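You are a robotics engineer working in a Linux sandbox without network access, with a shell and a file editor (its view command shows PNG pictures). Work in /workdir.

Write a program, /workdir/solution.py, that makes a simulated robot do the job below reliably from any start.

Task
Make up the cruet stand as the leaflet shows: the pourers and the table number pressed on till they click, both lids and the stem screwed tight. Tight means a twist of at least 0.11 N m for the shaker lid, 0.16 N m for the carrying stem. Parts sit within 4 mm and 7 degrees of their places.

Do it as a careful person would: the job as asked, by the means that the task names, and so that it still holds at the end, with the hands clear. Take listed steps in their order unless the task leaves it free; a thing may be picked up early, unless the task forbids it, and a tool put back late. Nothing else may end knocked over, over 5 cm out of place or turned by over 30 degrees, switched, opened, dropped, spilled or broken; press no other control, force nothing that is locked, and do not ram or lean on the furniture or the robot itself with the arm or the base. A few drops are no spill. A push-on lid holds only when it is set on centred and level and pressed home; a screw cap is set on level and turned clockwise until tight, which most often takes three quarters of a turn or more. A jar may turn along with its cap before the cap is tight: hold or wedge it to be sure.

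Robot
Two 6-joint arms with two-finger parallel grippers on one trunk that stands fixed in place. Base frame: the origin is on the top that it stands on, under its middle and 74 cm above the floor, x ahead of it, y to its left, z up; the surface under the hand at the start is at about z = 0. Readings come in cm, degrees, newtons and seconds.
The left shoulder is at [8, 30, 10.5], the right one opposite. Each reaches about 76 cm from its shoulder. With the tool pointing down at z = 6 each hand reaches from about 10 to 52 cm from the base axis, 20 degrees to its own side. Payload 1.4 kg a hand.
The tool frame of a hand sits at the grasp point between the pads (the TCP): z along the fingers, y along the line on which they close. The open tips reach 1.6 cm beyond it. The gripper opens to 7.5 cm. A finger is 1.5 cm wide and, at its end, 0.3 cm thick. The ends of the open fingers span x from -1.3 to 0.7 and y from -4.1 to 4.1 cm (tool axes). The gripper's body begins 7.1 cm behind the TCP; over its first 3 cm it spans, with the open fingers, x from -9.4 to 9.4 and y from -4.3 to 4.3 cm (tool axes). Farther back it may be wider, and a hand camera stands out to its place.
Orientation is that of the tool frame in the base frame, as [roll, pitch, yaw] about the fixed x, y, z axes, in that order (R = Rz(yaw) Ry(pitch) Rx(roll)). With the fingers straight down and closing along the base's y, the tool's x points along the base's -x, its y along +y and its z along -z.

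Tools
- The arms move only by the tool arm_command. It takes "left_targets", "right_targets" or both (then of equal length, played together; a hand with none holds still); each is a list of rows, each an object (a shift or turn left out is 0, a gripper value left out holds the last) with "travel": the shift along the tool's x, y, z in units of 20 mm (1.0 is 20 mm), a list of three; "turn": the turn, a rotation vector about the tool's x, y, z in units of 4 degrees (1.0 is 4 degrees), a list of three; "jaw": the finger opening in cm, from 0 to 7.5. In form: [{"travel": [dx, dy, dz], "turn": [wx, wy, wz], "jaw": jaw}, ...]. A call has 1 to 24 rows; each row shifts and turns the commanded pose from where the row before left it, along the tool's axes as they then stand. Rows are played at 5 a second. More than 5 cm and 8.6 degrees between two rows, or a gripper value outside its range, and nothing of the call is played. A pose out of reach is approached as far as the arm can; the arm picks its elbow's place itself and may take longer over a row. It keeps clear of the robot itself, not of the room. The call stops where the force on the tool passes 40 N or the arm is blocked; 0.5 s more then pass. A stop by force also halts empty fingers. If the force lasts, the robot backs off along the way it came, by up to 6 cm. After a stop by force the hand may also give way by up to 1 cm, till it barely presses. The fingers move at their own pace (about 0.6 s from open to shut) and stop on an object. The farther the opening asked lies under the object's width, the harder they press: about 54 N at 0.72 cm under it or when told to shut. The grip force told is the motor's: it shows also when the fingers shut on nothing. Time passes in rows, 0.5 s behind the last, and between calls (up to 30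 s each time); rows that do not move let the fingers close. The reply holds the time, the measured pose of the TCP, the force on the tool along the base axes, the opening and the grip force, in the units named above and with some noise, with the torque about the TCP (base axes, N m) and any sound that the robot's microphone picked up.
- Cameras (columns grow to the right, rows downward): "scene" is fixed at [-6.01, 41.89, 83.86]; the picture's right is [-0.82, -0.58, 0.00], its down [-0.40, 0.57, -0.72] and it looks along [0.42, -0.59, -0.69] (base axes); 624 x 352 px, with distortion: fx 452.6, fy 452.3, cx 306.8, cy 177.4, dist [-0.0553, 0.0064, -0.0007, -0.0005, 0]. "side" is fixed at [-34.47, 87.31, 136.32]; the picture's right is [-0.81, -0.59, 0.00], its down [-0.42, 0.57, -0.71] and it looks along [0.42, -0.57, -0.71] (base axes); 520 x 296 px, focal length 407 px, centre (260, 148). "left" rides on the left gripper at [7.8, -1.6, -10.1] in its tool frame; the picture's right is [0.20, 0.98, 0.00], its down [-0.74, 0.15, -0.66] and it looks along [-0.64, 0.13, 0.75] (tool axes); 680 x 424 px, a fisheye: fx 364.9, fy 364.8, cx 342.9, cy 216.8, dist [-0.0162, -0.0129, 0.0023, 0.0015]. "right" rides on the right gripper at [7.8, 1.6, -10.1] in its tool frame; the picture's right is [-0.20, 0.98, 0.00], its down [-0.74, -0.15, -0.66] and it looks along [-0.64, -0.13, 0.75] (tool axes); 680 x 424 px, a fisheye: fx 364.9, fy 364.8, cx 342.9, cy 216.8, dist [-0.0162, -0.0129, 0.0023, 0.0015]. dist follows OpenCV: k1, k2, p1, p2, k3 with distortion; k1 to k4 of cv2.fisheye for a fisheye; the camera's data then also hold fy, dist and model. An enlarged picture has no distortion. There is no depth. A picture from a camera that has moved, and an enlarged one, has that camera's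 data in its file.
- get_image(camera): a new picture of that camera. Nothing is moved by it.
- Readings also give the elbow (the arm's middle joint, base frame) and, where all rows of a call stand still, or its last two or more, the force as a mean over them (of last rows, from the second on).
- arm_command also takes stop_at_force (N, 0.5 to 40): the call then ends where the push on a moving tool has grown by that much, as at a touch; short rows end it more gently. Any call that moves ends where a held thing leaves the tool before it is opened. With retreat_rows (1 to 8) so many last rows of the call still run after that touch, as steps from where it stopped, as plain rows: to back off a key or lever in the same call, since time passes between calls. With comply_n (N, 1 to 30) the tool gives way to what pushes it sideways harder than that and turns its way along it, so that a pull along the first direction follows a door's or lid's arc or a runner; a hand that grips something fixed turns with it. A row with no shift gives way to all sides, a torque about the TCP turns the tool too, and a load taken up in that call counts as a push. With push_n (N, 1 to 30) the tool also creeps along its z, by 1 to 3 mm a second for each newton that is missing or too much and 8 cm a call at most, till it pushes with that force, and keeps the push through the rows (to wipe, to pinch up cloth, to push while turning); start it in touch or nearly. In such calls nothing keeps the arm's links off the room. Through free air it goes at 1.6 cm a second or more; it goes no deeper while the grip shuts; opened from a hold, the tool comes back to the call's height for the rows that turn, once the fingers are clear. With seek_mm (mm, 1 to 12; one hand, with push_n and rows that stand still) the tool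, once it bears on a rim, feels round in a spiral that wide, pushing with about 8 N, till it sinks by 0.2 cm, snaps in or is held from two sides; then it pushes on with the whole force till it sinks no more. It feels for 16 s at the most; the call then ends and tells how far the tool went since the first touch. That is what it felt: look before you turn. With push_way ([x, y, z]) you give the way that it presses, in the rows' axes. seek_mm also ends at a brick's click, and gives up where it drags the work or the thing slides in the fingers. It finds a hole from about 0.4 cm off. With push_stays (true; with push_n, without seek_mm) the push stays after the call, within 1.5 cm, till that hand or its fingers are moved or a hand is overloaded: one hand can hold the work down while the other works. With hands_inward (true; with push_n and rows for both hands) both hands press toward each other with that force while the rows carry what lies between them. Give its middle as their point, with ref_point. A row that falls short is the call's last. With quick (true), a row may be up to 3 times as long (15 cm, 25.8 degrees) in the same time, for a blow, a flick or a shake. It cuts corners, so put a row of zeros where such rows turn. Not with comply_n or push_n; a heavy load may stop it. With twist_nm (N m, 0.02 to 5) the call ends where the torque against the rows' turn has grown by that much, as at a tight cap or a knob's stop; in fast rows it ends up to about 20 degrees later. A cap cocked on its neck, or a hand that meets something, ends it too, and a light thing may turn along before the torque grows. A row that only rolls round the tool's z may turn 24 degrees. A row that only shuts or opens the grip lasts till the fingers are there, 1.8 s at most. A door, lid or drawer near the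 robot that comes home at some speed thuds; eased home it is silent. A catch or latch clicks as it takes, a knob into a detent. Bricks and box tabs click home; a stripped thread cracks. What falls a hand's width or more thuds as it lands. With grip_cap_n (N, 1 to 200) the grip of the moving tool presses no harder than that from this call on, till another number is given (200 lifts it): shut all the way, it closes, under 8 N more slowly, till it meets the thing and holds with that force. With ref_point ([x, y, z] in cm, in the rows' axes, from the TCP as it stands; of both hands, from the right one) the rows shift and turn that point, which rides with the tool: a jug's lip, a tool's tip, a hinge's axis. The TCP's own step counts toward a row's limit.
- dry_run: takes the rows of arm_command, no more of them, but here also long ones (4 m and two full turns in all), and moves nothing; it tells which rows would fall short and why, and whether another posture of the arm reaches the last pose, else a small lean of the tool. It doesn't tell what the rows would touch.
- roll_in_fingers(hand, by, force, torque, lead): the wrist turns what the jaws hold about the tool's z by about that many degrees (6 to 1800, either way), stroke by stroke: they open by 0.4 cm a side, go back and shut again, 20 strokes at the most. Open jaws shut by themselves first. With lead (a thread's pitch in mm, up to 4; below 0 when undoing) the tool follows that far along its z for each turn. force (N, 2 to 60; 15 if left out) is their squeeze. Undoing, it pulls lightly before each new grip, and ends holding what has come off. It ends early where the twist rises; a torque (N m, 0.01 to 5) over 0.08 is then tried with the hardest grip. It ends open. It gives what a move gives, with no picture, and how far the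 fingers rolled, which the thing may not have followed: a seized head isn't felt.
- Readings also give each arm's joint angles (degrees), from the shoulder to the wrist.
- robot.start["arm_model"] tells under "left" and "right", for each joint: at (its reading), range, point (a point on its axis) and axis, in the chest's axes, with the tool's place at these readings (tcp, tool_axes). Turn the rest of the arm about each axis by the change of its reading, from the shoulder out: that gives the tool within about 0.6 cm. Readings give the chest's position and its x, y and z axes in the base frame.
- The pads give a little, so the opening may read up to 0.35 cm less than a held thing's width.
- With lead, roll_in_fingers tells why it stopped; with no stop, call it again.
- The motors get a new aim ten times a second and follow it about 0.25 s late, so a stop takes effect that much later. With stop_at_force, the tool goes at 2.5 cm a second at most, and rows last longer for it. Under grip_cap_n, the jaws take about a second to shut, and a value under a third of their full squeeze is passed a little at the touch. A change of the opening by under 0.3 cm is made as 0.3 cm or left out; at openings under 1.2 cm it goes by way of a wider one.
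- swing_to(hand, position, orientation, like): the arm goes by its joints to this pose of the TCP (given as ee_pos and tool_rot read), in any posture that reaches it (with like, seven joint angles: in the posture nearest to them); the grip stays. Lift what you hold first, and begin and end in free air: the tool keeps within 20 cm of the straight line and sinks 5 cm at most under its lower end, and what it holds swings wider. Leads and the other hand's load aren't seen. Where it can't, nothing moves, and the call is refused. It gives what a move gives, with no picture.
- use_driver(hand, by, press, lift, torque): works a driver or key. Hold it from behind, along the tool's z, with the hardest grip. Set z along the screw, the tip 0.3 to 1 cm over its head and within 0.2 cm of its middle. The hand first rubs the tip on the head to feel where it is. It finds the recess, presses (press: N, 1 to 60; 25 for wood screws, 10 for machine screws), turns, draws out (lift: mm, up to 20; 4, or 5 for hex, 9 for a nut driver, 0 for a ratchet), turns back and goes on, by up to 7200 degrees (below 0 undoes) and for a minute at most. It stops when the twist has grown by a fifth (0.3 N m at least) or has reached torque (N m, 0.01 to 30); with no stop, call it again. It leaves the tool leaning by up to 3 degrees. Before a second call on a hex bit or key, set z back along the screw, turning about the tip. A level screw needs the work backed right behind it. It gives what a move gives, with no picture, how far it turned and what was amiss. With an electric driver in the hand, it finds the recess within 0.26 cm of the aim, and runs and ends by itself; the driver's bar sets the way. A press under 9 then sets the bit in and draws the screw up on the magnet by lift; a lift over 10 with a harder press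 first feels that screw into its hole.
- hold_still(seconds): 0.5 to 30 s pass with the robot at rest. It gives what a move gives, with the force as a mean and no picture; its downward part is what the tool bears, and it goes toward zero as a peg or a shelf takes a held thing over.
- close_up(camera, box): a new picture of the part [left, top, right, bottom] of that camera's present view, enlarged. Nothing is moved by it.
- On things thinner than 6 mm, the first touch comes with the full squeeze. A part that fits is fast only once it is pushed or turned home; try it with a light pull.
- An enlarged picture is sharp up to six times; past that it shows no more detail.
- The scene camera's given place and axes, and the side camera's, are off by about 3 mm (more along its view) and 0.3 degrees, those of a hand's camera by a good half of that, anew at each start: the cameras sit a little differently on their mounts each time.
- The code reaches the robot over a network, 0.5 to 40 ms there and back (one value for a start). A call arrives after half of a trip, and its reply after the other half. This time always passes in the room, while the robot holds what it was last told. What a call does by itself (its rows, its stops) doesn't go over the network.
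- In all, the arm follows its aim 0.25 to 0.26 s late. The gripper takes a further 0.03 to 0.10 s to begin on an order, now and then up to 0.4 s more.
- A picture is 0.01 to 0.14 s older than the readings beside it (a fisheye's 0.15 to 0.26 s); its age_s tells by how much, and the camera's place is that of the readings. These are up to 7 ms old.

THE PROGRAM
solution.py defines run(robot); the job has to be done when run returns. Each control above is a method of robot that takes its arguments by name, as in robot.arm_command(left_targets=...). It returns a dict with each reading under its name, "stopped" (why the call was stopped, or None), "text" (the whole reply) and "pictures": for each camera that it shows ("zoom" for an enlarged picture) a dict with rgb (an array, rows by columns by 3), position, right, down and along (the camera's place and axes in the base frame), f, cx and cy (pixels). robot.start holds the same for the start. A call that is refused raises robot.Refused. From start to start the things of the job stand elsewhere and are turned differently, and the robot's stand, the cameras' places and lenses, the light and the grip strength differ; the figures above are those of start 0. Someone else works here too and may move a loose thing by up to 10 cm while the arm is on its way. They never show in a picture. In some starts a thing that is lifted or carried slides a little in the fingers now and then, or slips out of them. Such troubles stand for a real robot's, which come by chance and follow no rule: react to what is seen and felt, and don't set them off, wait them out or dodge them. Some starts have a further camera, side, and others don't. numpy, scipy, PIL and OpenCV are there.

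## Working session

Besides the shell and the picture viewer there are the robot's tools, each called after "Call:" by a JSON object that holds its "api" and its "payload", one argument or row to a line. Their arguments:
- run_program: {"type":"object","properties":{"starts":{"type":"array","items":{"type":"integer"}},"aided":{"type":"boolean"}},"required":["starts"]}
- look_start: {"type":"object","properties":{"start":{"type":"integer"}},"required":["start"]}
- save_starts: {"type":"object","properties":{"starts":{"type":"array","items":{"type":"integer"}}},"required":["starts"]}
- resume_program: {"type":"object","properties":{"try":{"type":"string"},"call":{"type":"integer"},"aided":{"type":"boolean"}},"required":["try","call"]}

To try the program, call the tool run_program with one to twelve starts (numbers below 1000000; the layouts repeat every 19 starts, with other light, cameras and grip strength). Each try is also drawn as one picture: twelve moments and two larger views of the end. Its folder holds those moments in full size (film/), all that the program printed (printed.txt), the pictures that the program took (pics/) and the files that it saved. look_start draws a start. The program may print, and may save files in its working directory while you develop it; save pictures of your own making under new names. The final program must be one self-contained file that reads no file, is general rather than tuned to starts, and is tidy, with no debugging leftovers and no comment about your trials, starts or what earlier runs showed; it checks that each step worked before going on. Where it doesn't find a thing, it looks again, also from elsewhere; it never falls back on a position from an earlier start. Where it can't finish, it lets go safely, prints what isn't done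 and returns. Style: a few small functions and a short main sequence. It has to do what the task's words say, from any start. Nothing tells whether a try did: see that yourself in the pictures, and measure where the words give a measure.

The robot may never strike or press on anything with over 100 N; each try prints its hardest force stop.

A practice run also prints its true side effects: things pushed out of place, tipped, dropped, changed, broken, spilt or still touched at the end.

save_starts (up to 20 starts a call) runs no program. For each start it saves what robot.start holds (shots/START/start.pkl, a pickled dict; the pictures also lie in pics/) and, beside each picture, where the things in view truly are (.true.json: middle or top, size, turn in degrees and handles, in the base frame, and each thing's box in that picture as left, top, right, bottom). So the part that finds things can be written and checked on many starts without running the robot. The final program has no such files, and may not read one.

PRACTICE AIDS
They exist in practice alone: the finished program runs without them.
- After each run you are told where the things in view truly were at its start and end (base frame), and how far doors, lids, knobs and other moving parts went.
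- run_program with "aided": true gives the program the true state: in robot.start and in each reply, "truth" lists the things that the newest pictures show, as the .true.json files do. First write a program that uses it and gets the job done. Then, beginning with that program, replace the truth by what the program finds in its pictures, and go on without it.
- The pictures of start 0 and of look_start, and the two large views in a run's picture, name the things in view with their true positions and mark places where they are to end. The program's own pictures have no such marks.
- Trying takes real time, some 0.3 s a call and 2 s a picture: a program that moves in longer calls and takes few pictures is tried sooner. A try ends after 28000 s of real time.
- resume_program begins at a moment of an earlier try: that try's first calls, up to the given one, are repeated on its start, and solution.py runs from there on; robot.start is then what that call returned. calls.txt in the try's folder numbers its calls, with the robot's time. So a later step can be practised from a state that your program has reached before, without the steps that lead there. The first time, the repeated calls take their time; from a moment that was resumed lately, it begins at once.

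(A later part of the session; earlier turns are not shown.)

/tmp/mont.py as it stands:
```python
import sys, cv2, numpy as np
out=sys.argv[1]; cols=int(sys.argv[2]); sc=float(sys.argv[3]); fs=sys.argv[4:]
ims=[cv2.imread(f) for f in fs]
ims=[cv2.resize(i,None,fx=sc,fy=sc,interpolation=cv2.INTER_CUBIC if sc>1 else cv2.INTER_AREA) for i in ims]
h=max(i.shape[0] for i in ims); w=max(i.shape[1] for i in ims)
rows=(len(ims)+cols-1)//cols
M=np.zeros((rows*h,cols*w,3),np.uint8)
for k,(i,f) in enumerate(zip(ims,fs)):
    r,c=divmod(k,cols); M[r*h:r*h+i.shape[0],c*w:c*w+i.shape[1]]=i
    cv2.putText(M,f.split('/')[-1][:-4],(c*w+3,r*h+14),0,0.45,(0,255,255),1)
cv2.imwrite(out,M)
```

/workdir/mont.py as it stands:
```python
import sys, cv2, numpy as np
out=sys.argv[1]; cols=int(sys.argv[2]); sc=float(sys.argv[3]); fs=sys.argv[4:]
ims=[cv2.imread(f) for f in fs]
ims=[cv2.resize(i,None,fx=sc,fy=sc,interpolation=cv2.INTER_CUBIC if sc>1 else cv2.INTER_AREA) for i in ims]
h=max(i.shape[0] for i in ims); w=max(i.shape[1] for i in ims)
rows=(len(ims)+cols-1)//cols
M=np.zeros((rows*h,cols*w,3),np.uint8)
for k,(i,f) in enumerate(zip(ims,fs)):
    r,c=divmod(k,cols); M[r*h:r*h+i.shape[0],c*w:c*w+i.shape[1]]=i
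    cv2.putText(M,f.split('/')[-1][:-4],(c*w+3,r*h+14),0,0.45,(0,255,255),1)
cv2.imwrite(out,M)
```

Call:
{"api": "run_program", "payload": {
  "starts": [222,223,224,225]
}}

```text
start 222: the program ran to its end; ended at 1598 s after 1009 calls; force stops 0; side effects: none; picture: runs/037_start222/film.png
truly, at the start (base frame, cm): cruet stand base middle [38.0, -22.5, 1.3], turned -90.0 degrees; small oil cruet middle [47.0, 10.0, 5.7], turned -90.0 degrees; small vinegar cruet middle [47.0, -1.0, 5.7], turned -90.0 degrees; glazed salt shaker middle [46.8, -44.2, 3.4], turned -139.0 degrees; glazed pepper shaker middle [35.8, -54.1, 3.4], turned -92.0 degrees; toothpick holder middle [28.0, 4.5, 3.7], turned -90.0 degrees; cruet pourer middle [37.0, 10.0, 3.3], turned -90.0 degrees; cruet pourer middle [37.0, -1.0, 3.3], turned -90.0 degrees; shaker lid middle [27.0, -45.8, 1.4], turned -92.0 degrees; shaker lid middle [26.8, -53.8, 1.4], turned -92.0 degrees; carrying stem middle [45.2, -59.3, 7.6], turned -92.0 degrees; table number middle [49.9, -22.0, 0.9], turned -131.0 degrees; cruet tray middle [36.3, -53.1, 1.1], turned -92.0 degrees; cruet tray middle [38.0, 5.0, 0.9], turned -90.0 degrees
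truly, at the end (base frame, cm): cruet stand base middle [38.0, -22.5, 1.3], turned -90.0 degrees; small oil cruet middle [41.2, -16.3, 6.2], turned -77.0 degrees; small vinegar cruet middle [41.0, -28.8, 6.2], turned -54.0 degrees; glazed salt shaker middle [34.4, -16.3, 3.9], turned 139.0 degrees; glazed pepper shaker middle [34.2, -28.6, 3.9], turned -83.0 degrees; toothpick holder middle [34.0, -22.6, 4.2], turned -127.0 degrees; cruet pourer middle [41.0, -28.8, 13.0], turned -91.0 degrees; cruet pourer middle [41.2, -16.3, 13.0], turned -92.0 degrees; shaker lid middle [34.4, -16.3, 6.9], turned 73.0 degrees; shaker lid middle [34.2, -28.6, 6.9], turned 98.0 degrees; carrying stem middle [41.0, -22.5, 8.6], turned -34.0 degrees; table number middle [41.0, -22.5, 17.1], turned 90.0 degrees; cruet tray middle [36.3, -53.1, 1.1], turned -92.0 degrees; cruet tray middle [38.1, 4.7, 0.9], turned -90.0 degrees; leaflet middle [64.5, -22.5, 13.3], turned -90.0 degrees

start 223: the program ran to its end; ended at 1488 s after 917 calls; force stops 0; side effects: none; picture: runs/037_start223/film.png
truly, at the start (base frame, cm): cruet stand base middle [33.0, -7.5, 1.3], turned -90.0 degrees; small oil cruet middle [40.0, 26.7, 5.7], turned -91.0 degrees; small vinegar cruet middle [44.7, -15.3, 5.3], turned -7.0 degrees; glazed salt shaker middle [34.5, -25.9, 3.4], turned -35.0 degrees; glazed pepper shaker middle [32.5, -36.0, 3.4], turned -90.0 degrees; toothpick holder middle [20.9, 21.6, 3.7], turned -91.0 degrees; cruet pourer middle [30.0, 26.9, 3.3], turned -91.0 degrees; cruet pourer middle [44.7, 3.6, 1.3], turned 139.0 degrees; shaker lid middle [23.5, -28.0, 1.4], turned -90.0 degrees; shaker lid middle [23.5, -36.0, 1.4], turned -90.0 degrees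; carrying stem middle [42.0, -41.0, 7.6], turned -90.0 degrees; table number middle [45.7, -25.4, 1.3], turned -106.0 degrees; cruet tray middle [30.9, 21.9, 0.9], turned -91.0 degrees; cruet tray middle [33.0, -35.0, 1.1], turned -90.0 degrees; leaflet middle [59.9, -6.0, 13.3], turned -90.0 degrees; spray arm tray middle [25.0, 35.5, -24.4], turned -90.0 degrees
truly, at the end (base frame, cm): cruet stand base middle [33.0, -7.5, 1.3], turned -90.0 degrees; small oil cruet middle [36.1, -1.4, 6.2], turned -122.0 degrees; small vinegar cruet middle [36.0, -13.7, 6.2], turned -15.0 degrees; glazed salt shaker middle [29.4, -1.3, 3.9], turned -119.0 degrees; glazed pepper shaker middle [29.2, -13.6, 3.9], turned -132.0 degrees; toothpick holder middle [29.1, -7.5, 4.2], turned -147.0 degrees; cruet pourer middle [36.1, -1.4, 13.0], turned -89.0 degrees; cruet pourer middle [36.0, -13.7, 13.0], turned -90.0 degrees; shaker lid middle [29.4, -1.3, 6.9], turned 18.0 degrees; shaker lid middle [29.2, -13.6, 6.9], turned 93.0 degrees; carrying stem middle [36.0, -7.5, 8.6], turned -20.0 degrees; table number middle [36.0, -7.5, 17.1], turned 90.0 degrees; cruet tray middle [33.0, -35.0, 1.1], turned -90.0 degrees; cruet tray middle [30.9, 21.9, 0.9], turned -91.0 degrees

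start 224: the program ran to its end; ended at 1709 s after 1028 calls; force stops 0; side effects: none; picture: runs/037_start224/film.png
truly, at the start (base frame, cm): cruet stand base middle [38.0, -22.5, 1.3], turned -90.0 degrees; small oil cruet middle [45.8, 9.6, 5.7], turned -86.0 degrees; small vinegar cruet middle [48.2, -3.3, 5.7], turned 35.0 degrees; glazed salt shaker middle [51.3, -33.4, 3.0], turned 169.0 degrees; glazed pepper shaker middle [36.4, -55.8, 3.4], turned -87.0 degrees; toothpick holder middle [27.2, 2.9, 3.7], turned -86.0 degrees; cruet pourer middle [35.8, 9.0, 3.3], turned -86.0 degrees; cruet pourer middle [36.5, -2.0, 3.3], turned -86.0 degrees; shaker lid middle [27.0, -48.3, 1.4], turned -87.0 degrees; shaker lid middle [27.4, -56.3, 1.4], turned -87.0 degrees; carrying stem middle [46.2, -60.3, 7.6], turned -87.0 degrees; table number middle [41.6, -43.1, 1.5], turned 116.0 degrees; leaflet middle [65.2, -23.6, 13.3], turned -89.0 degrees; cruet tray middle [37.2, 4.1, 0.9], turned -86.0 degrees; cruet tray middle [36.9, -54.8, 1.1], turned -87.0 degrees
truly, at the end (base frame, cm): cruet stand base middle [38.1, -22.5, 1.3], turned -91.0 degrees; small oil cruet middle [41.2, -16.5, 6.2], turned -88.0 degrees; small vinegar cruet middle [41.0, -28.8, 6.2], turned 90.0 degrees; glazed salt shaker middle [34.5, -16.3, 3.9], turned 88.0 degrees; glazed pepper shaker middle [34.2, -28.6, 3.9], turned -112.0 degrees; toothpick holder middle [34.2, -22.4, 4.2], turned -119.0 degrees; cruet pourer middle [41.0, -28.8, 13.0], turned -91.0 degrees; cruet pourer middle [41.2, -16.5, 13.0], turned -93.0 degrees; shaker lid middle [34.5, -16.3, 6.9], turned 114.0 degrees; shaker lid middle [34.2, -28.6, 6.9], turned 32.0 degrees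; carrying stem middle [41.1, -22.6, 8.6], turned -24.0 degrees; table number middle [41.1, -22.6, 17.1], turned 90.0 degrees; cruet tray middle [36.8, -54.7, 1.1], turned -87.0 degrees; cruet tray middle [37.2, 4.0, 0.9], turned -86.0 degrees; leaflet middle [65.2, -23.6, 13.3], turned -89.0 degrees

start 225: the program ran to its end; ended at 1513 s after 920 calls; force stops 0; side effects: none; picture: runs/037_start225/film.png
truly, at the start (base frame, cm): cruet stand base middle [38.0, -2.5, 1.3], turned -90.0 degrees; small oil cruet middle [46.4, 30.2, 5.7], turned -92.0 degrees; small vinegar cruet middle [47.3, 18.2, 5.7], turned -73.0 degrees; glazed salt shaker middle [37.1, -18.2, 3.4], turned 168.0 degrees; glazed pepper shaker middle [34.8, -30.6, 3.4], turned -84.0 degrees; toothpick holder middle [27.2, 25.4, 3.7], turned -92.0 degrees; cruet pourer middle [36.4, 30.6, 3.3], turned -92.0 degrees; cruet pourer middle [50.4, 4.5, 1.3], turned -5.0 degrees; shaker lid middle [25.0, -23.6, 1.4], turned -84.0 degrees; shaker lid middle [25.9, -31.5, 1.4], turned -84.0 degrees; carrying stem middle [44.8, -34.5, 7.6], turned -84.0 degrees; table number middle [49.6, -8.1, 0.9], turned -18.0 degrees; cruet tray middle [37.2, 25.5, 0.9], turned -92.0 degrees; cruet tray middle [35.2, -29.5, 1.1], turned -84.0 degrees; leaflet middle [64.5, -2.5, 13.3], turned -90.0 degrees; spray arm tray middle [30.0, 40.5, -24.4], turned -90.0 degrees
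truly, at the end (base frame, cm): cruet stand base middle [38.1, -2.6, 1.3], turned -91.0 degrees; small oil cruet middle [41.4, 3.5, 6.2], turned -120.0 degrees; small vinegar cruet middle [41.1, -9.0, 6.2], turned -44.0 degrees; glazed salt shaker middle [34.6, 3.7, 3.9], turned 25.0 degrees; glazed pepper shaker middle [34.2, -8.6, 3.9], turned -99.0 degrees; toothpick holder middle [34.2, -2.6, 4.2], turned -131.0 degrees; cruet pourer middle [41.4, 3.5, 13.0], turned -94.0 degrees; cruet pourer middle [41.1, -9.0, 13.0], turned -92.0 degrees; shaker lid middle [34.6, 3.7, 6.9], turned -14.0 degrees; shaker lid middle [34.2, -8.6, 6.9], turned 64.0 degrees; carrying stem middle [41.1, -2.6, 8.6], turned -29.0 degrees; table number middle [41.1, -2.6, 17.1], turned 89.0 degrees; cruet tray middle [35.2, -29.5, 1.1], turned -84.0 degrees; cruet tray middle [37.2, 25.5, 0.9], turned -92.0 degrees; salad spinner basket middle [35.0, -80.5, 16.9], turned to -0.0 degrees (shut 0.0, open 360.0); salad spinner lid middle [34.5, -80.5, 25.5], turned to -0.0 degrees (shut 0.0, open 105.0)
truly, parts that move: salad spinner lid turns from 0 (shut) to 105 (open) degrees: -0 at the start, -0 to -0 on the way, -0 at the end; salad spinner basket turns from 0 (shut) to 360 (open) degrees: -0 at the start, -0 to -0 on the way, -0 at the end
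```

```bash
cd /workdir && md5sum solution.py dev/final_v13.py && for r in runs/037_*; do echo "== $r: $(wc -c < $r/printed.txt) bytes printed"; cat $r/printed.txt; done
```

```text
17009f2e26daf023afd842548993f5e7  solution.py
17009f2e26daf023afd842548993f5e7  dev/final_v13.py
== runs/037_start222: 0 bytes printed
== runs/037_start223: 0 bytes printed
== runs/037_start224: 0 bytes printed
== runs/037_start225: 0 bytes printed
```

Call:
{"api": "run_program", "payload": {
  "starts": [226,227,228,229,230,231]
}}

```text
start 226: the program ran to its end; ended at 1517 s after 955 calls; force stops 0; side effects: none; picture: runs/038_start226/film.png
truly, at the start (base frame, cm): cruet stand base middle [38.0, -2.5, 1.3], turned -90.0 degrees; small oil cruet middle [44.7, 31.0, 5.7], turned -90.0 degrees; small vinegar cruet middle [50.7, 5.7, 5.3], turned -170.0 degrees; glazed salt shaker middle [41.7, -23.6, 3.4], turned -57.0 degrees; glazed pepper shaker middle [37.5, -31.0, 3.4], turned -90.0 degrees; toothpick holder middle [25.7, 25.5, 3.7], turned -90.0 degrees; cruet pourer middle [34.7, 31.0, 3.3], turned -90.0 degrees; cruet pourer middle [47.5, 16.2, 1.7], turned -95.0 degrees; shaker lid middle [28.5, -23.0, 1.4], turned -90.0 degrees; shaker lid middle [28.5, -31.0, 1.4], turned -90.0 degrees; carrying stem middle [47.0, -36.0, 7.6], turned -90.0 degrees; table number middle [48.0, -19.2, 1.3], turned -72.0 degrees; cruet tray middle [38.0, -30.0, 1.1], turned -90.0 degrees; cruet tray middle [35.7, 26.0, 0.9], turned -90.0 degrees; leaflet middle [64.6, -2.5, 13.3], turned -90.0 degrees; spray arm tray middle [30.0, 40.5, -24.4], turned -90.0 degrees
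truly, at the end (base frame, cm): cruet stand base middle [38.0, -2.5, 1.3], turned -90.0 degrees; small oil cruet middle [41.0, 3.6, 6.2], turned -129.0 degrees; small vinegar cruet middle [41.1, -8.8, 6.2], turned -152.0 degrees; glazed salt shaker middle [34.2, 3.6, 3.9], turned -95.0 degrees; glazed pepper shaker middle [34.1, -8.7, 3.9], turned -148.0 degrees; toothpick holder middle [34.1, -2.5, 4.2], turned -126.0 degrees; cruet pourer middle [41.0, 3.6, 13.0], turned -91.0 degrees; cruet pourer middle [41.1, -8.8, 13.0], turned -90.0 degrees; shaker lid middle [34.2, 3.6, 6.9], turned 75.0 degrees; shaker lid middle [34.1, -8.7, 6.9], turned 50.0 degrees; carrying stem middle [41.0, -2.5, 8.6], turned -43.0 degrees; table number middle [41.0, -2.5, 17.1], turned 89.0 degrees; cruet tray middle [38.0, -30.6, 1.1], turned -91.0 degrees; cruet tray middle [35.6, 25.9, 0.9], turned -90.0 degrees; salad spinner lid middle [34.5, -80.5, 25.5], turned to -0.0 degrees (shut 0.0, open 105.0); salad spinner basket middle [35.0, -80.5, 16.9], turned to -0.0 degrees (shut 0.0, open 360.0)
truly, parts that move: salad spinner lid turns from 0 (shut) to 105 (open) degrees: -0 at the start, -0 to -0 on the way, -0 at the end; salad spinner basket turns from 0 (shut) to 360 (open) degrees: -0 at the start, -0 to -0 on the way, -0 at the end

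start 227: the program ran to its end; ended at 1458 s after 887 calls; force stops 0; side effects: none; picture: runs/038_start227/film.png
truly, at the start (base frame, cm): cruet stand base middle [38.0, -22.5, 1.3], turned -90.0 degrees; small oil cruet middle [47.0, 10.0, 5.7], turned -90.0 degrees; small vinegar cruet middle [47.0, -1.0, 5.7], turned -90.0 degrees; glazed salt shaker middle [39.3, -40.4, 3.4], turned -138.0 degrees; glazed pepper shaker middle [36.3, -52.5, 3.4], turned -91.0 degrees; toothpick holder middle [28.0, 4.5, 3.7], turned -90.0 degrees; cruet pourer middle [37.0, 10.0, 3.3], turned -90.0 degrees; cruet pourer middle [37.0, -1.0, 3.3], turned -90.0 degrees; shaker lid middle [27.5, -44.3, 1.4], turned -91.0 degrees; shaker lid middle [27.3, -52.3, 1.4], turned -91.0 degrees; carrying stem middle [45.7, -57.7, 7.6], turned -91.0 degrees; table number middle [50.9, -26.4, 0.9], turned 50.0 degrees; leaflet middle [64.7, -24.0, 13.3], turned -90.0 degrees; cruet tray middle [36.8, -51.5, 1.1], turned -91.0 degrees; cruet tray middle [38.0, 5.0, 0.9], turned -90.0 degrees
truly, at the end (base frame, cm): cruet stand base middle [38.1, -22.5, 1.3], turned -90.0 degrees; small oil cruet middle [41.2, -16.3, 6.2], turned -88.0 degrees; small vinegar cruet middle [41.2, -28.7, 6.2], turned -67.0 degrees; glazed salt shaker middle [34.4, -16.4, 3.9], turned 143.0 degrees; glazed pepper shaker middle [34.2, -28.6, 3.9], turned -164.0 degrees; toothpick holder middle [34.0, -22.6, 4.2], turned -128.0 degrees; cruet pourer middle [41.2, -16.3, 13.0], turned -91.0 degrees; cruet pourer middle [41.2, -28.7, 13.0], turned -92.0 degrees; shaker lid middle [34.2, -28.6, 6.9], turned 33.0 degrees; shaker lid middle [34.4, -16.4, 6.9], turned 78.0 degrees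; carrying stem middle [41.1, -22.6, 8.6], turned -19.0 degrees; table number middle [41.1, -22.6, 17.1], turned 91.0 degrees; cruet tray middle [36.8, -51.5, 1.1], turned -91.0 degrees; leaflet middle [64.7, -24.0, 13.3], turned -90.0 degrees; cruet tray middle [38.3, 4.9, 0.9], turned -90.0 degrees

start 228: the program ran to its end; ended at 2493 s after 1382 calls; force stops 0; side effects: none; picture: runs/038_start228/film.png
truly, at the start (base frame, cm): cruet stand base middle [38.0, -22.5, 1.3], turned -90.0 degrees; small oil cruet middle [46.3, 10.1, 5.7], turned -88.0 degrees; small vinegar cruet middle [46.7, -0.9, 5.7], turned -88.0 degrees; glazed salt shaker middle [37.0, -40.7, 3.4], turned -134.0 degrees; glazed pepper shaker middle [37.5, -51.0, 3.4], turned -90.0 degrees; toothpick holder middle [27.5, 4.0, 3.7], turned -88.0 degrees; cruet pourer middle [36.3, 9.8, 3.3], turned -88.0 degrees; cruet pourer middle [46.2, -7.2, 1.7], turned 49.0 degrees; shaker lid middle [28.5, -43.0, 1.4], turned -90.0 degrees; shaker lid middle [28.5, -51.0, 1.4], turned -90.0 degrees; carrying stem middle [47.0, -56.0, 7.6], turned -90.0 degrees; table number middle [43.3, -43.3, 1.3], turned 104.0 degrees; cruet tray middle [38.0, -50.0, 1.1], turned -90.0 degrees; cruet tray middle [37.5, 4.8, 0.9], turned -88.0 degrees
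truly, at the end (base frame, cm): cruet stand base middle [38.1, -22.5, 1.3], turned -91.0 degrees; small oil cruet middle [41.3, -16.3, 6.2], turned -86.0 degrees; small vinegar cruet middle [41.2, -28.7, 6.2], turned -43.0 degrees; glazed salt shaker middle [37.6, -20.1, 3.3], turned -105.0 degrees; glazed pepper shaker middle [34.2, -28.6, 3.9], turned -94.0 degrees; toothpick holder middle [34.2, -22.4, 4.2], turned -135.0 degrees; cruet pourer middle [41.3, -16.3, 13.0], turned -94.0 degrees; cruet pourer middle [41.2, -28.7, 13.0], turned -92.0 degrees; shaker lid middle [28.5, -43.0, 1.4], turned -90.0 degrees; shaker lid middle [34.2, -28.6, 6.9], turned 85.0 degrees; carrying stem middle [41.1, -22.5, 8.6], turned -28.0 degrees; table number middle [41.1, -22.5, 17.1], turned 91.0 degrees; cruet tray middle [38.0, -50.0, 1.1], turned -90.0 degrees; cruet tray middle [37.5, 4.8, 0.9], turned -88.0 degrees; leaflet middle [64.8, -22.6, 13.3], turned -90.0 degrees
Not done: the salt shaker (no way to take the salt shaker)
Not done: the first lid (the salt shaker is not on the stand)

start 229: the program ran to its end; ended at 1612 s after 994 calls; force stops 0; side effects: none; picture: runs/038_start229/film.png
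truly, at the start (base frame, cm): cruet stand base middle [38.0, -22.5, 1.3], turned -90.0 degrees; small oil cruet middle [45.8, 9.7, 5.7], turned -90.0 degrees; small vinegar cruet middle [47.9, -1.0, 5.7], turned -116.0 degrees; glazed salt shaker middle [37.9, -41.7, 3.4], turned 52.0 degrees; glazed pepper shaker middle [36.6, -53.7, 3.4], turned -92.0 degrees; toothpick holder middle [26.9, 4.1, 3.7], turned -90.0 degrees; cruet pourer middle [35.8, 9.6, 3.3], turned -90.0 degrees; cruet pourer middle [49.3, -16.7, 1.3], turned -6.0 degrees; shaker lid middle [27.9, -45.4, 1.4], turned -92.0 degrees; shaker lid middle [27.6, -53.4, 1.4], turned -92.0 degrees; carrying stem middle [45.9, -59.1, 7.6], turned -92.0 degrees; table number middle [49.4, -25.4, 0.9], turned -137.0 degrees; cruet tray middle [37.2, -52.7, 1.1], turned -92.0 degrees; cruet tray middle [36.9, 4.6, 0.9], turned -90.0 degrees; burger press plunger middle [6.0, -97.0, 30.2], slid to -0.0 (shut 0.0, open 8.5); salad spinner basket middle [35.0, -100.5, 16.9], turned to -0.0 degrees (shut 0.0, open 360.0)
truly, at the end (base frame, cm): cruet stand base middle [38.3, -22.6, 1.3], turned -89.0 degrees; small oil cruet middle [41.2, -16.2, 6.2], turned -58.0 degrees; small vinegar cruet middle [41.5, -28.9, 6.2], turned -89.0 degrees; glazed salt shaker middle [34.5, -16.4, 3.9], turned -6.0 degrees; glazed pepper shaker middle [34.5, -28.8, 3.9], turned -129.0 degrees; toothpick holder middle [34.4, -22.7, 4.2], turned -124.0 degrees; cruet pourer middle [41.2, -16.2, 13.0], turned -89.0 degrees; cruet pourer middle [41.5, -28.9, 13.0], turned -90.0 degrees; shaker lid middle [34.5, -16.4, 6.9], turned 64.0 degrees; shaker lid middle [34.5, -28.8, 6.9], turned 94.0 degrees; carrying stem middle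 [41.3, -22.5, 8.6], turned -22.0 degrees; table number middle [41.3, -22.5, 17.1], turned 91.0 degrees; cruet tray middle [37.1, -52.7, 1.1], turned -92.0 degrees; cruet tray middle [37.0, 4.6, 0.9], turned -90.0 degrees; leaflet middle [64.7, -22.7, 13.3], turned -89.0 degrees
truly, parts that move: burger press plunger slides from 0 (shut) to 85 (open) mm: -0 at the start, -0 to -0 on the way, -0 at the end; salad spinner basket turns from 0 (shut) to 360 (open) degrees: -0 at the start, -0 to -0 on the way, -0 at the end

start 230: the program ran to its end; ended at 1533 s after 984 calls; force stops 0; side effects: none; picture: runs/038_start230/film.png
truly, at the start (base frame, cm): cruet stand base middle [38.0, -22.5, 1.3], turned -90.0 degrees; small oil cruet middle [45.8, 9.8, 5.7], turned -86.0 degrees; small vinegar cruet middle [46.5, -1.2, 5.7], turned -86.0 degrees; glazed salt shaker middle [37.6, -41.4, 3.4], turned -42.0 degrees; glazed pepper shaker middle [36.3, -53.5, 3.4], turned -91.0 degrees; toothpick holder middle [27.2, 3.0, 3.7], turned -86.0 degrees; cruet pourer middle [35.8, 9.1, 3.3], turned -86.0 degrees; cruet pourer middle [36.6, -1.9, 3.3], turned -86.0 degrees; shaker lid middle [27.4, -45.4, 1.4], turned -91.0 degrees; shaker lid middle [27.3, -53.4, 1.4], turned -91.0 degrees; carrying stem middle [45.8, -58.6, 7.6], turned -91.0 degrees; table number middle [50.6, -16.7, 0.9], turned 6.0 degrees; leaflet middle [64.5, -22.5, 13.3], turned -90.0 degrees; cruet tray middle [36.9, -52.5, 1.1], turned -91.0 degrees; cruet tray middle [37.2, 4.2, 0.9], turned -86.0 degrees
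truly, at the end (base frame, cm): cruet stand base middle [38.1, -22.5, 1.3], turned -90.0 degrees; small oil cruet middle [41.1, -16.3, 6.2], turned -82.0 degrees; small vinegar cruet middle [41.1, -28.8, 6.2], turned -106.0 degrees; glazed salt shaker middle [34.4, -16.4, 3.9], turned -105.0 degrees; glazed pepper shaker middle [34.2, -28.6, 3.9], turned -92.0 degrees; toothpick holder middle [34.2, -22.6, 4.2], turned -130.0 degrees; cruet pourer middle [41.1, -16.3, 13.0], turned -91.0 degrees; cruet pourer middle [41.1, -28.8, 13.0], turned -91.0 degrees; shaker lid middle [34.4, -16.4, 6.9], turned 79.0 degrees; shaker lid middle [34.2, -28.6, 6.9], turned 52.0 degrees; carrying stem middle [41.1, -22.5, 8.6], turned -39.0 degrees; table number middle [41.1, -22.5, 17.1], turned 91.0 degrees; cruet tray middle [36.9, -52.5, 1.1], turned -91.0 degrees; cruet tray middle [37.2, 4.1, 0.9], turned -86.0 degrees; leaflet middle [64.5, -22.5, 13.3], turned -90.0 degrees

start 231: the program ran to its end; ended at 1547 s after 928 calls; force stops 0; side effects: none; picture: runs/038_start231/film.png
truly, at the start (base frame, cm): cruet stand base middle [38.0, -2.5, 1.3], turned -90.0 degrees; small oil cruet middle [46.2, 31.2, 5.7], turned -92.0 degrees; small vinegar cruet middle [50.3, 7.5, 5.3], turned 96.0 degrees; glazed salt shaker middle [39.9, -22.1, 3.4], turned 176.0 degrees; glazed pepper shaker middle [35.7, -32.8, 3.4], turned -89.0 degrees; toothpick holder middle [27.0, 26.4, 3.7], turned -92.0 degrees; cruet pourer middle [36.2, 31.6, 3.3], turned -92.0 degrees; cruet pourer middle [50.1, 1.2, 1.3], turned -167.0 degrees; shaker lid middle [26.6, -24.9, 1.4], turned -89.0 degrees; shaker lid middle [26.7, -32.9, 1.4], turned -89.0 degrees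; carrying stem middle [45.3, -37.7, 7.6], turned -89.0 degrees; table number middle [47.0, -21.4, 1.3], turned -23.0 degrees; cruet tray middle [37.0, 26.5, 0.9], turned -92.0 degrees; cruet tray middle [36.2, -31.8, 1.1], turned -89.0 degrees; leaflet middle [65.3, -3.3, 13.3], turned -91.0 degrees
truly, at the end (base frame, cm): cruet stand base middle [38.0, -2.5, 1.3], turned -90.0 degrees; small oil cruet middle [41.0, 3.6, 6.2], turned -126.0 degrees; small vinegar cruet middle [40.9, -8.8, 6.2], turned 149.0 degrees; glazed salt shaker middle [34.4, 3.7, 3.9], turned 37.0 degrees; glazed pepper shaker middle [34.1, -8.6, 3.9], turned -141.0 degrees; toothpick holder middle [34.1, -2.6, 4.2], turned -127.0 degrees; cruet pourer middle [41.0, 3.6, 13.0], turned -91.0 degrees; cruet pourer middle [40.9, -8.8, 13.0], turned -90.0 degrees; shaker lid middle [34.4, 3.7, 6.9], turned 16.0 degrees; shaker lid middle [34.1, -8.6, 6.9], turned 49.0 degrees; carrying stem middle [41.0, -2.5, 8.6], turned -25.0 degrees; table number middle [41.0, -2.5, 17.1], turned 90.0 degrees; cruet tray middle [36.2, -31.8, 1.1], turned -89.0 degrees; cruet tray middle [37.0, 26.4, 0.9], turned -92.0 degrees; salad spinner basket middle [35.0, -80.5, 16.9], turned to -0.0 degrees (shut 0.0, open 360.0); salad spinner lid middle [34.5, -80.5, 25.5], turned to -0.0 degrees (shut 0.0, open 105.0)
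truly, parts that move: salad spinner lid turns from 0 (shut) to 105 (open) degrees: -0 at the start, -0 to -0 on the way, -0 at the end; salad spinner basket turns from 0 (shut) to 360 (open) degrees: -0 at the start, -0 to -0 on the way, -0 at the end
```

```bash
cd /workdir && md5sum solution.py dev/final_v13.py; for r in runs/038_*; do echo "== $r: $(wc -c < $r/printed.txt) bytes"; done; awk '{print $1,$2,$4}' runs/038_start228/calls.txt | sed -n 470,760p | awk '{printf "%s ", ($3=="arm_command"?".":"["$1":"substr($3,1,1)" "int($2)"]")}'; echo; ls runs/038_start228/pics | grep png | sed 's/.png//' | awk -F_ '$1>500 && $1<800' | tr '\n' ' '
```

```text
17009f2e26daf023afd842548993f5e7  solution.py
17009f2e26daf023afd842548993f5e7  dev/final_v13.py
== runs/038_start226: 0 bytes
== runs/038_start227: 0 bytes
== runs/038_start228: 121 bytes
== runs/038_start229: 0 bytes
== runs/038_start230: 0 bytes
== runs/038_start231: 0 bytes
[470:c 801] . [472:g 803] . [474:g 806] . . . [478:g 812] . . . [482:g 824] [483:g 824] [484:c 824] [485:c 824] . [487:g 827] [488:c 827] [489:c 827] . [491:g 831] [492:c 831] [493:c 831] . . . . . . . . . . [504:g 855] [505:g 855] . [507:c 857] [508:c 857] [509:c 857] . [511:g 862] . [513:g 865] . . . . . . . . [522:c 882] [523:c 882] [524:c 883] . . [527:g 891] [528:c 891] [529:c 891] . [531:g 894] . [533:g 896] . . . [537:g 901] . . [540:g 907] [541:g 908] [542:c 908] . . [545:g 917] [546:g 918] [547:c 918] [548:g 923] [549:c 923] [550:c 923] . [552:g 928] [553:c 928] [554:c 928] . [556:g 933] . [558:g 935] [559:g 935] [560:c 935] [561:c 936] . . . [565:g 942] . . . [569:g 958] [570:g 958] [571:c 959] [572:c 959] . [574:g 961] [575:c 962] [576:c 962] . [578:g 967] [579:c 967] [580:c 967] . [582:g 971] [583:c 971] [584:c 971] . . . . . . . .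 . . . . . . . . . . . . . . . . . . . . . . [615:g 1026] [616:g 1027] [617:c 1027] [618:c 1027] . [620:g 1031] [621:c 1031] [622:c 1031] . [624:g 1036] [625:c 1036] [626:c 1037] [627:g 1037] [628:c 1037] [629:c 1038] . [631:g 1043] [632:c 1043] [633:c 1043] . [635:g 1046] [636:c 1046] [637:c 1046] . [639:g 1049] [640:c 1050] [641:c 1050] . . . . . . . . . . . . . . . . . . . . . . . . . . . . . . [672:g 1106] [673:g 1106] [674:c 1106] [675:c 1106] . [677:g 1109] [678:c 1109] [679:c 1109] . [681:g 1114] [682:c 1114] [683:c 1115] [684:g 1115] [685:c 1115] [686:c 1116] . [688:g 1120] [689:c 1121] [690:c 1121] . [692:g 1124] [693:c 1124] [694:c 1124] . . . . . . . . . . . . . . . . . . . . . . . . . . . . . . [725:g 1180] [726:g 1180] [727:c 1181] . [729:g 1189] . [731:g 1192] . [733:g 1195] . [735:g 1197] [736:c 1198] . [738:g 1210] . [740:g 1214] . [742:g 1217] . [744:g 1221] [745:c 1221] [746:c 1221] . . . [750:g 1259] [751:g 1260] [752:c 1260] . [754:g 1267] . [756:g 1270] . [758:g 1273] . [760:g 1276] 
502_right 503_zoom 504_right 505_zoom 506_zoom 509_right 510_zoom 511_zoom 513_right 516_right 520_right 524_left 525_right 526_zoom 527_zoom 529_right 530_zoom 531_zoom 533_right 534_zoom 535_zoom 547_right 548_left 550_zoom 551_zoom 552_zoom 554_right 556_right 565_zoom 566_zoom 567_zoom 570_right 571_zoom 572_zoom 574_right 577_right 581_right 584_left 585_right 586_zoom 589_left 590_right 591_zoom 592_right 593_zoom 594_zoom 596_right 597_zoom 598_zoom 600_right 602_right 603_right 604_zoom 605_zoom 609_right 614_left 615_right 616_zoom 617_zoom 619_right 620_zoom 621_zoom 623_right 624_zoom 625_zoom 627_right 628_zoom 629_zoom 661_left 662_right 663_zoom 664_zoom 666_right 667_zoom 668_zoom 670_right 671_zoom 672_zoom 673_right 674_zoom 675_zoom 677_right 678_zoom 679_zoom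 681_right 682_zoom 683_zoom 685_right 686_zoom 687_zoom 719_left 720_right 721_zoom 722_zoom 724_right 725_zoom 726_zoom 728_right 729_zoom 730_zoom 731_right 733_zoom 734_zoom 736_right 737_zoom 738_zoom 740_right 741_zoom 742_zoom 774_left 775_right 776_zoom 778_left 780_left 782_right 784_right 785_zoom 787_left 789_left 791_right 793_right 794_zoom 795_zoom 
```

View /workdir/runs/038_start228/film.png

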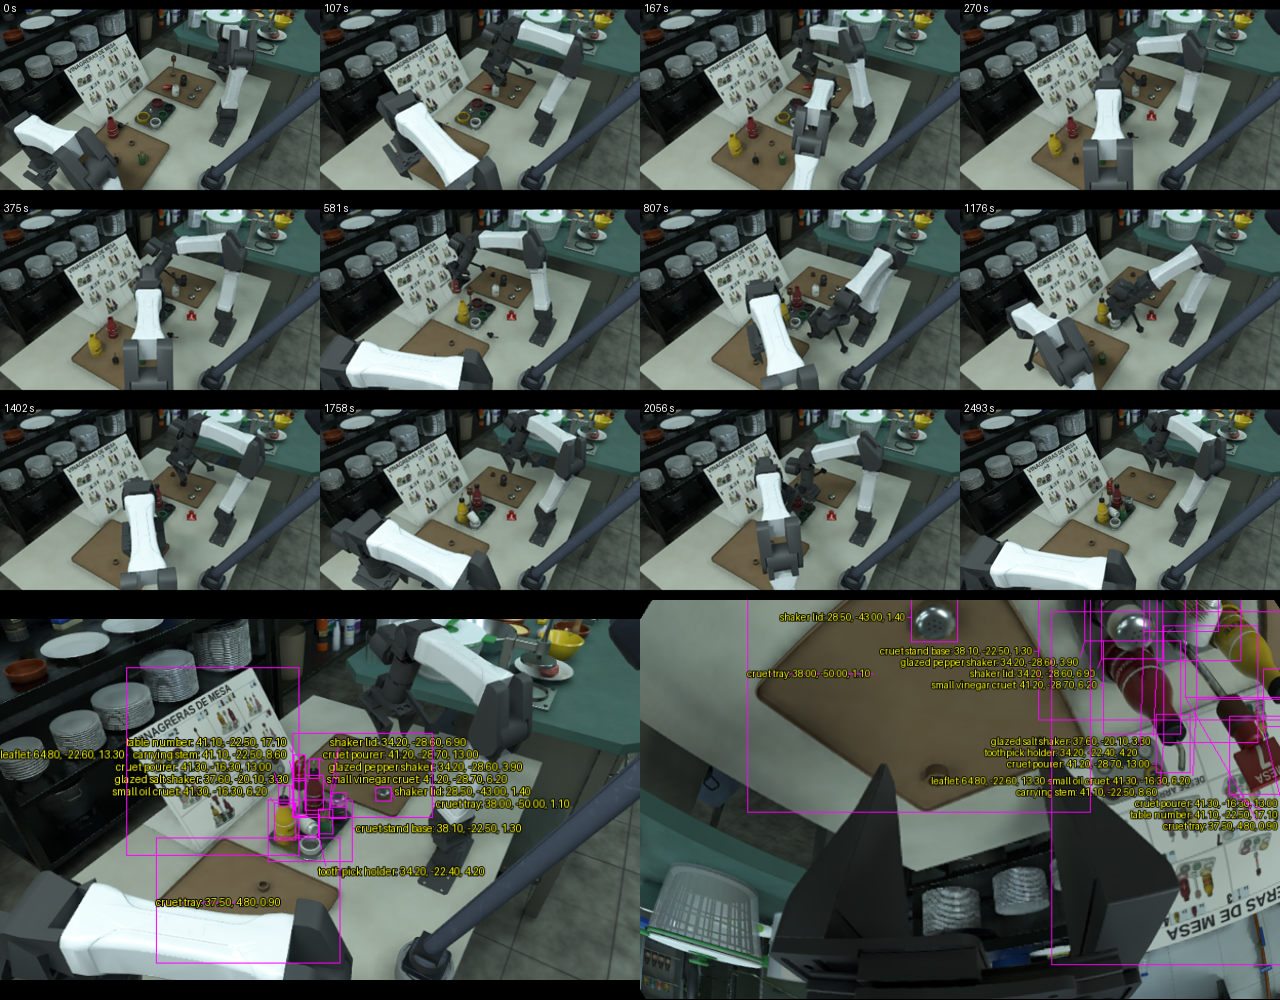

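```bash
cd /workdir && p=runs/038_start228/pics; python3 mont.py tmp/m228.png 4 0.5 $p/609_right.png $p/615_right.png $p/627_right.png $p/628_zoom.png $p/662_right.png $p/663_zoom.png $p/685_right.png $p/686_zoom.png $p/720_right.png $p/721_zoom.png $p/740_right.png $p/741_zoom.png $p/774_left.png $p/775_right.png $p/776_zoom.png $p/785_zoom.png
```

```text
(no output)
```

View /workdir/tmp/m228.png

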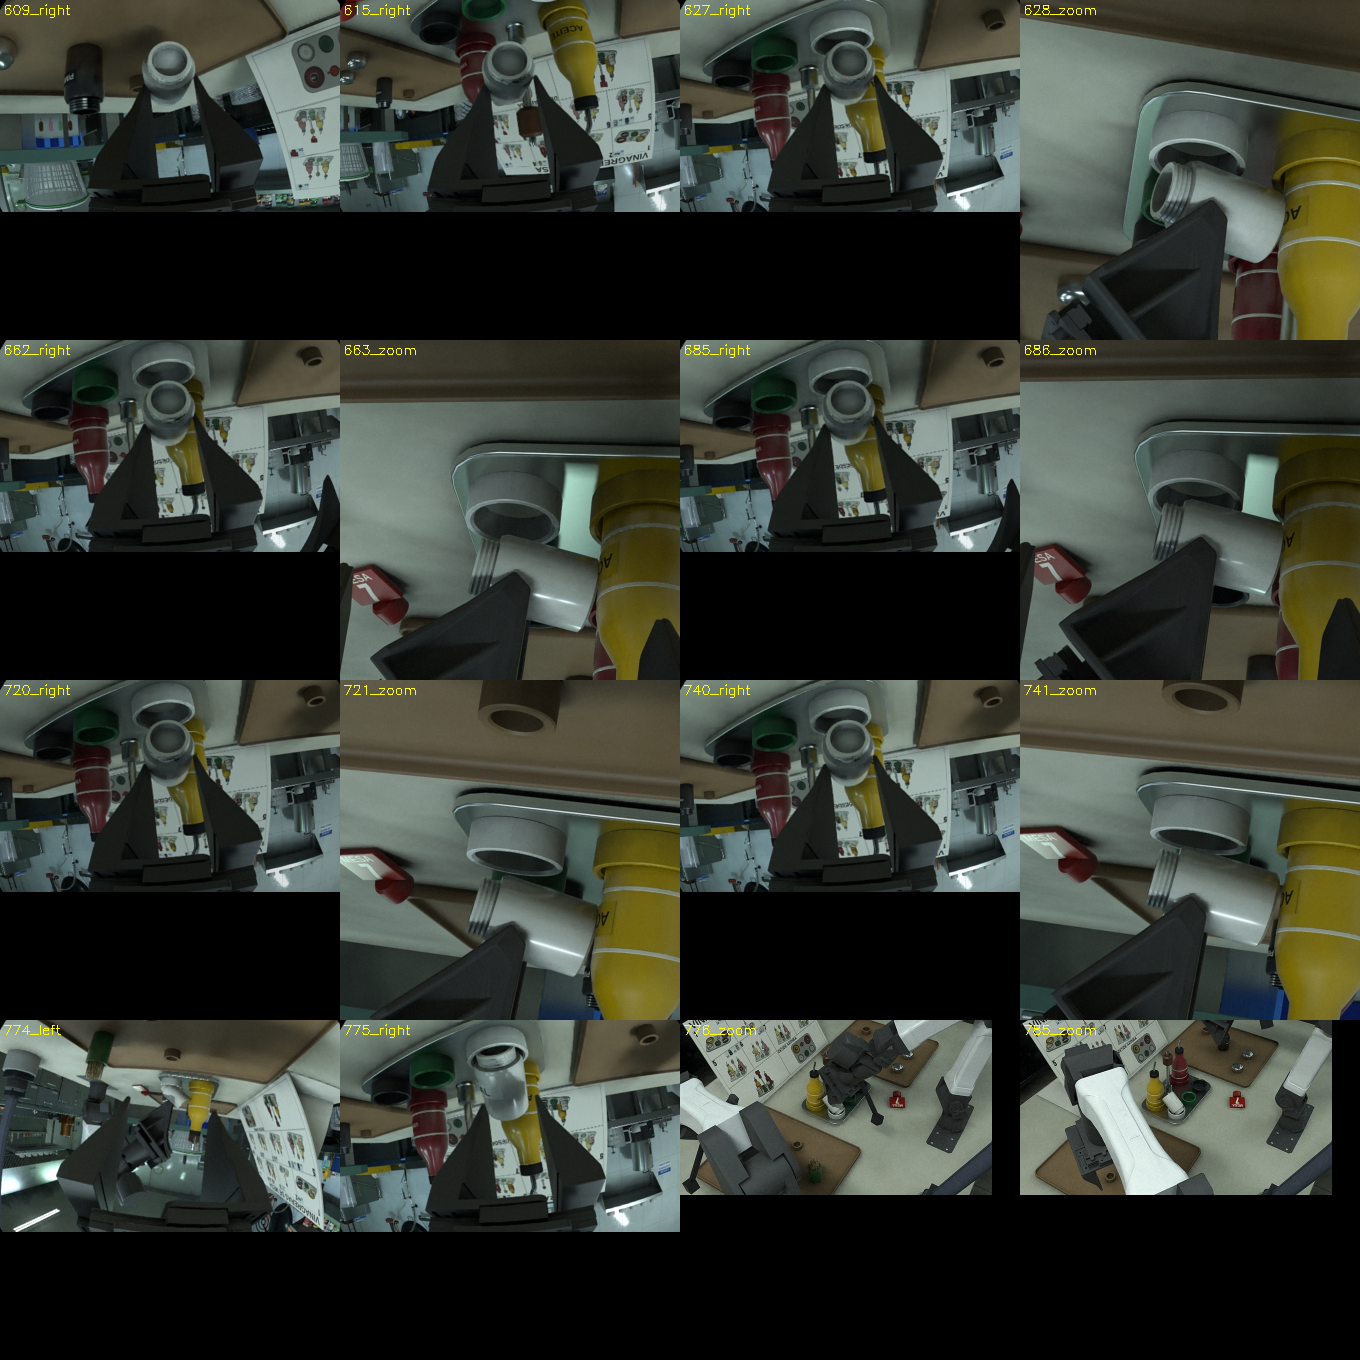

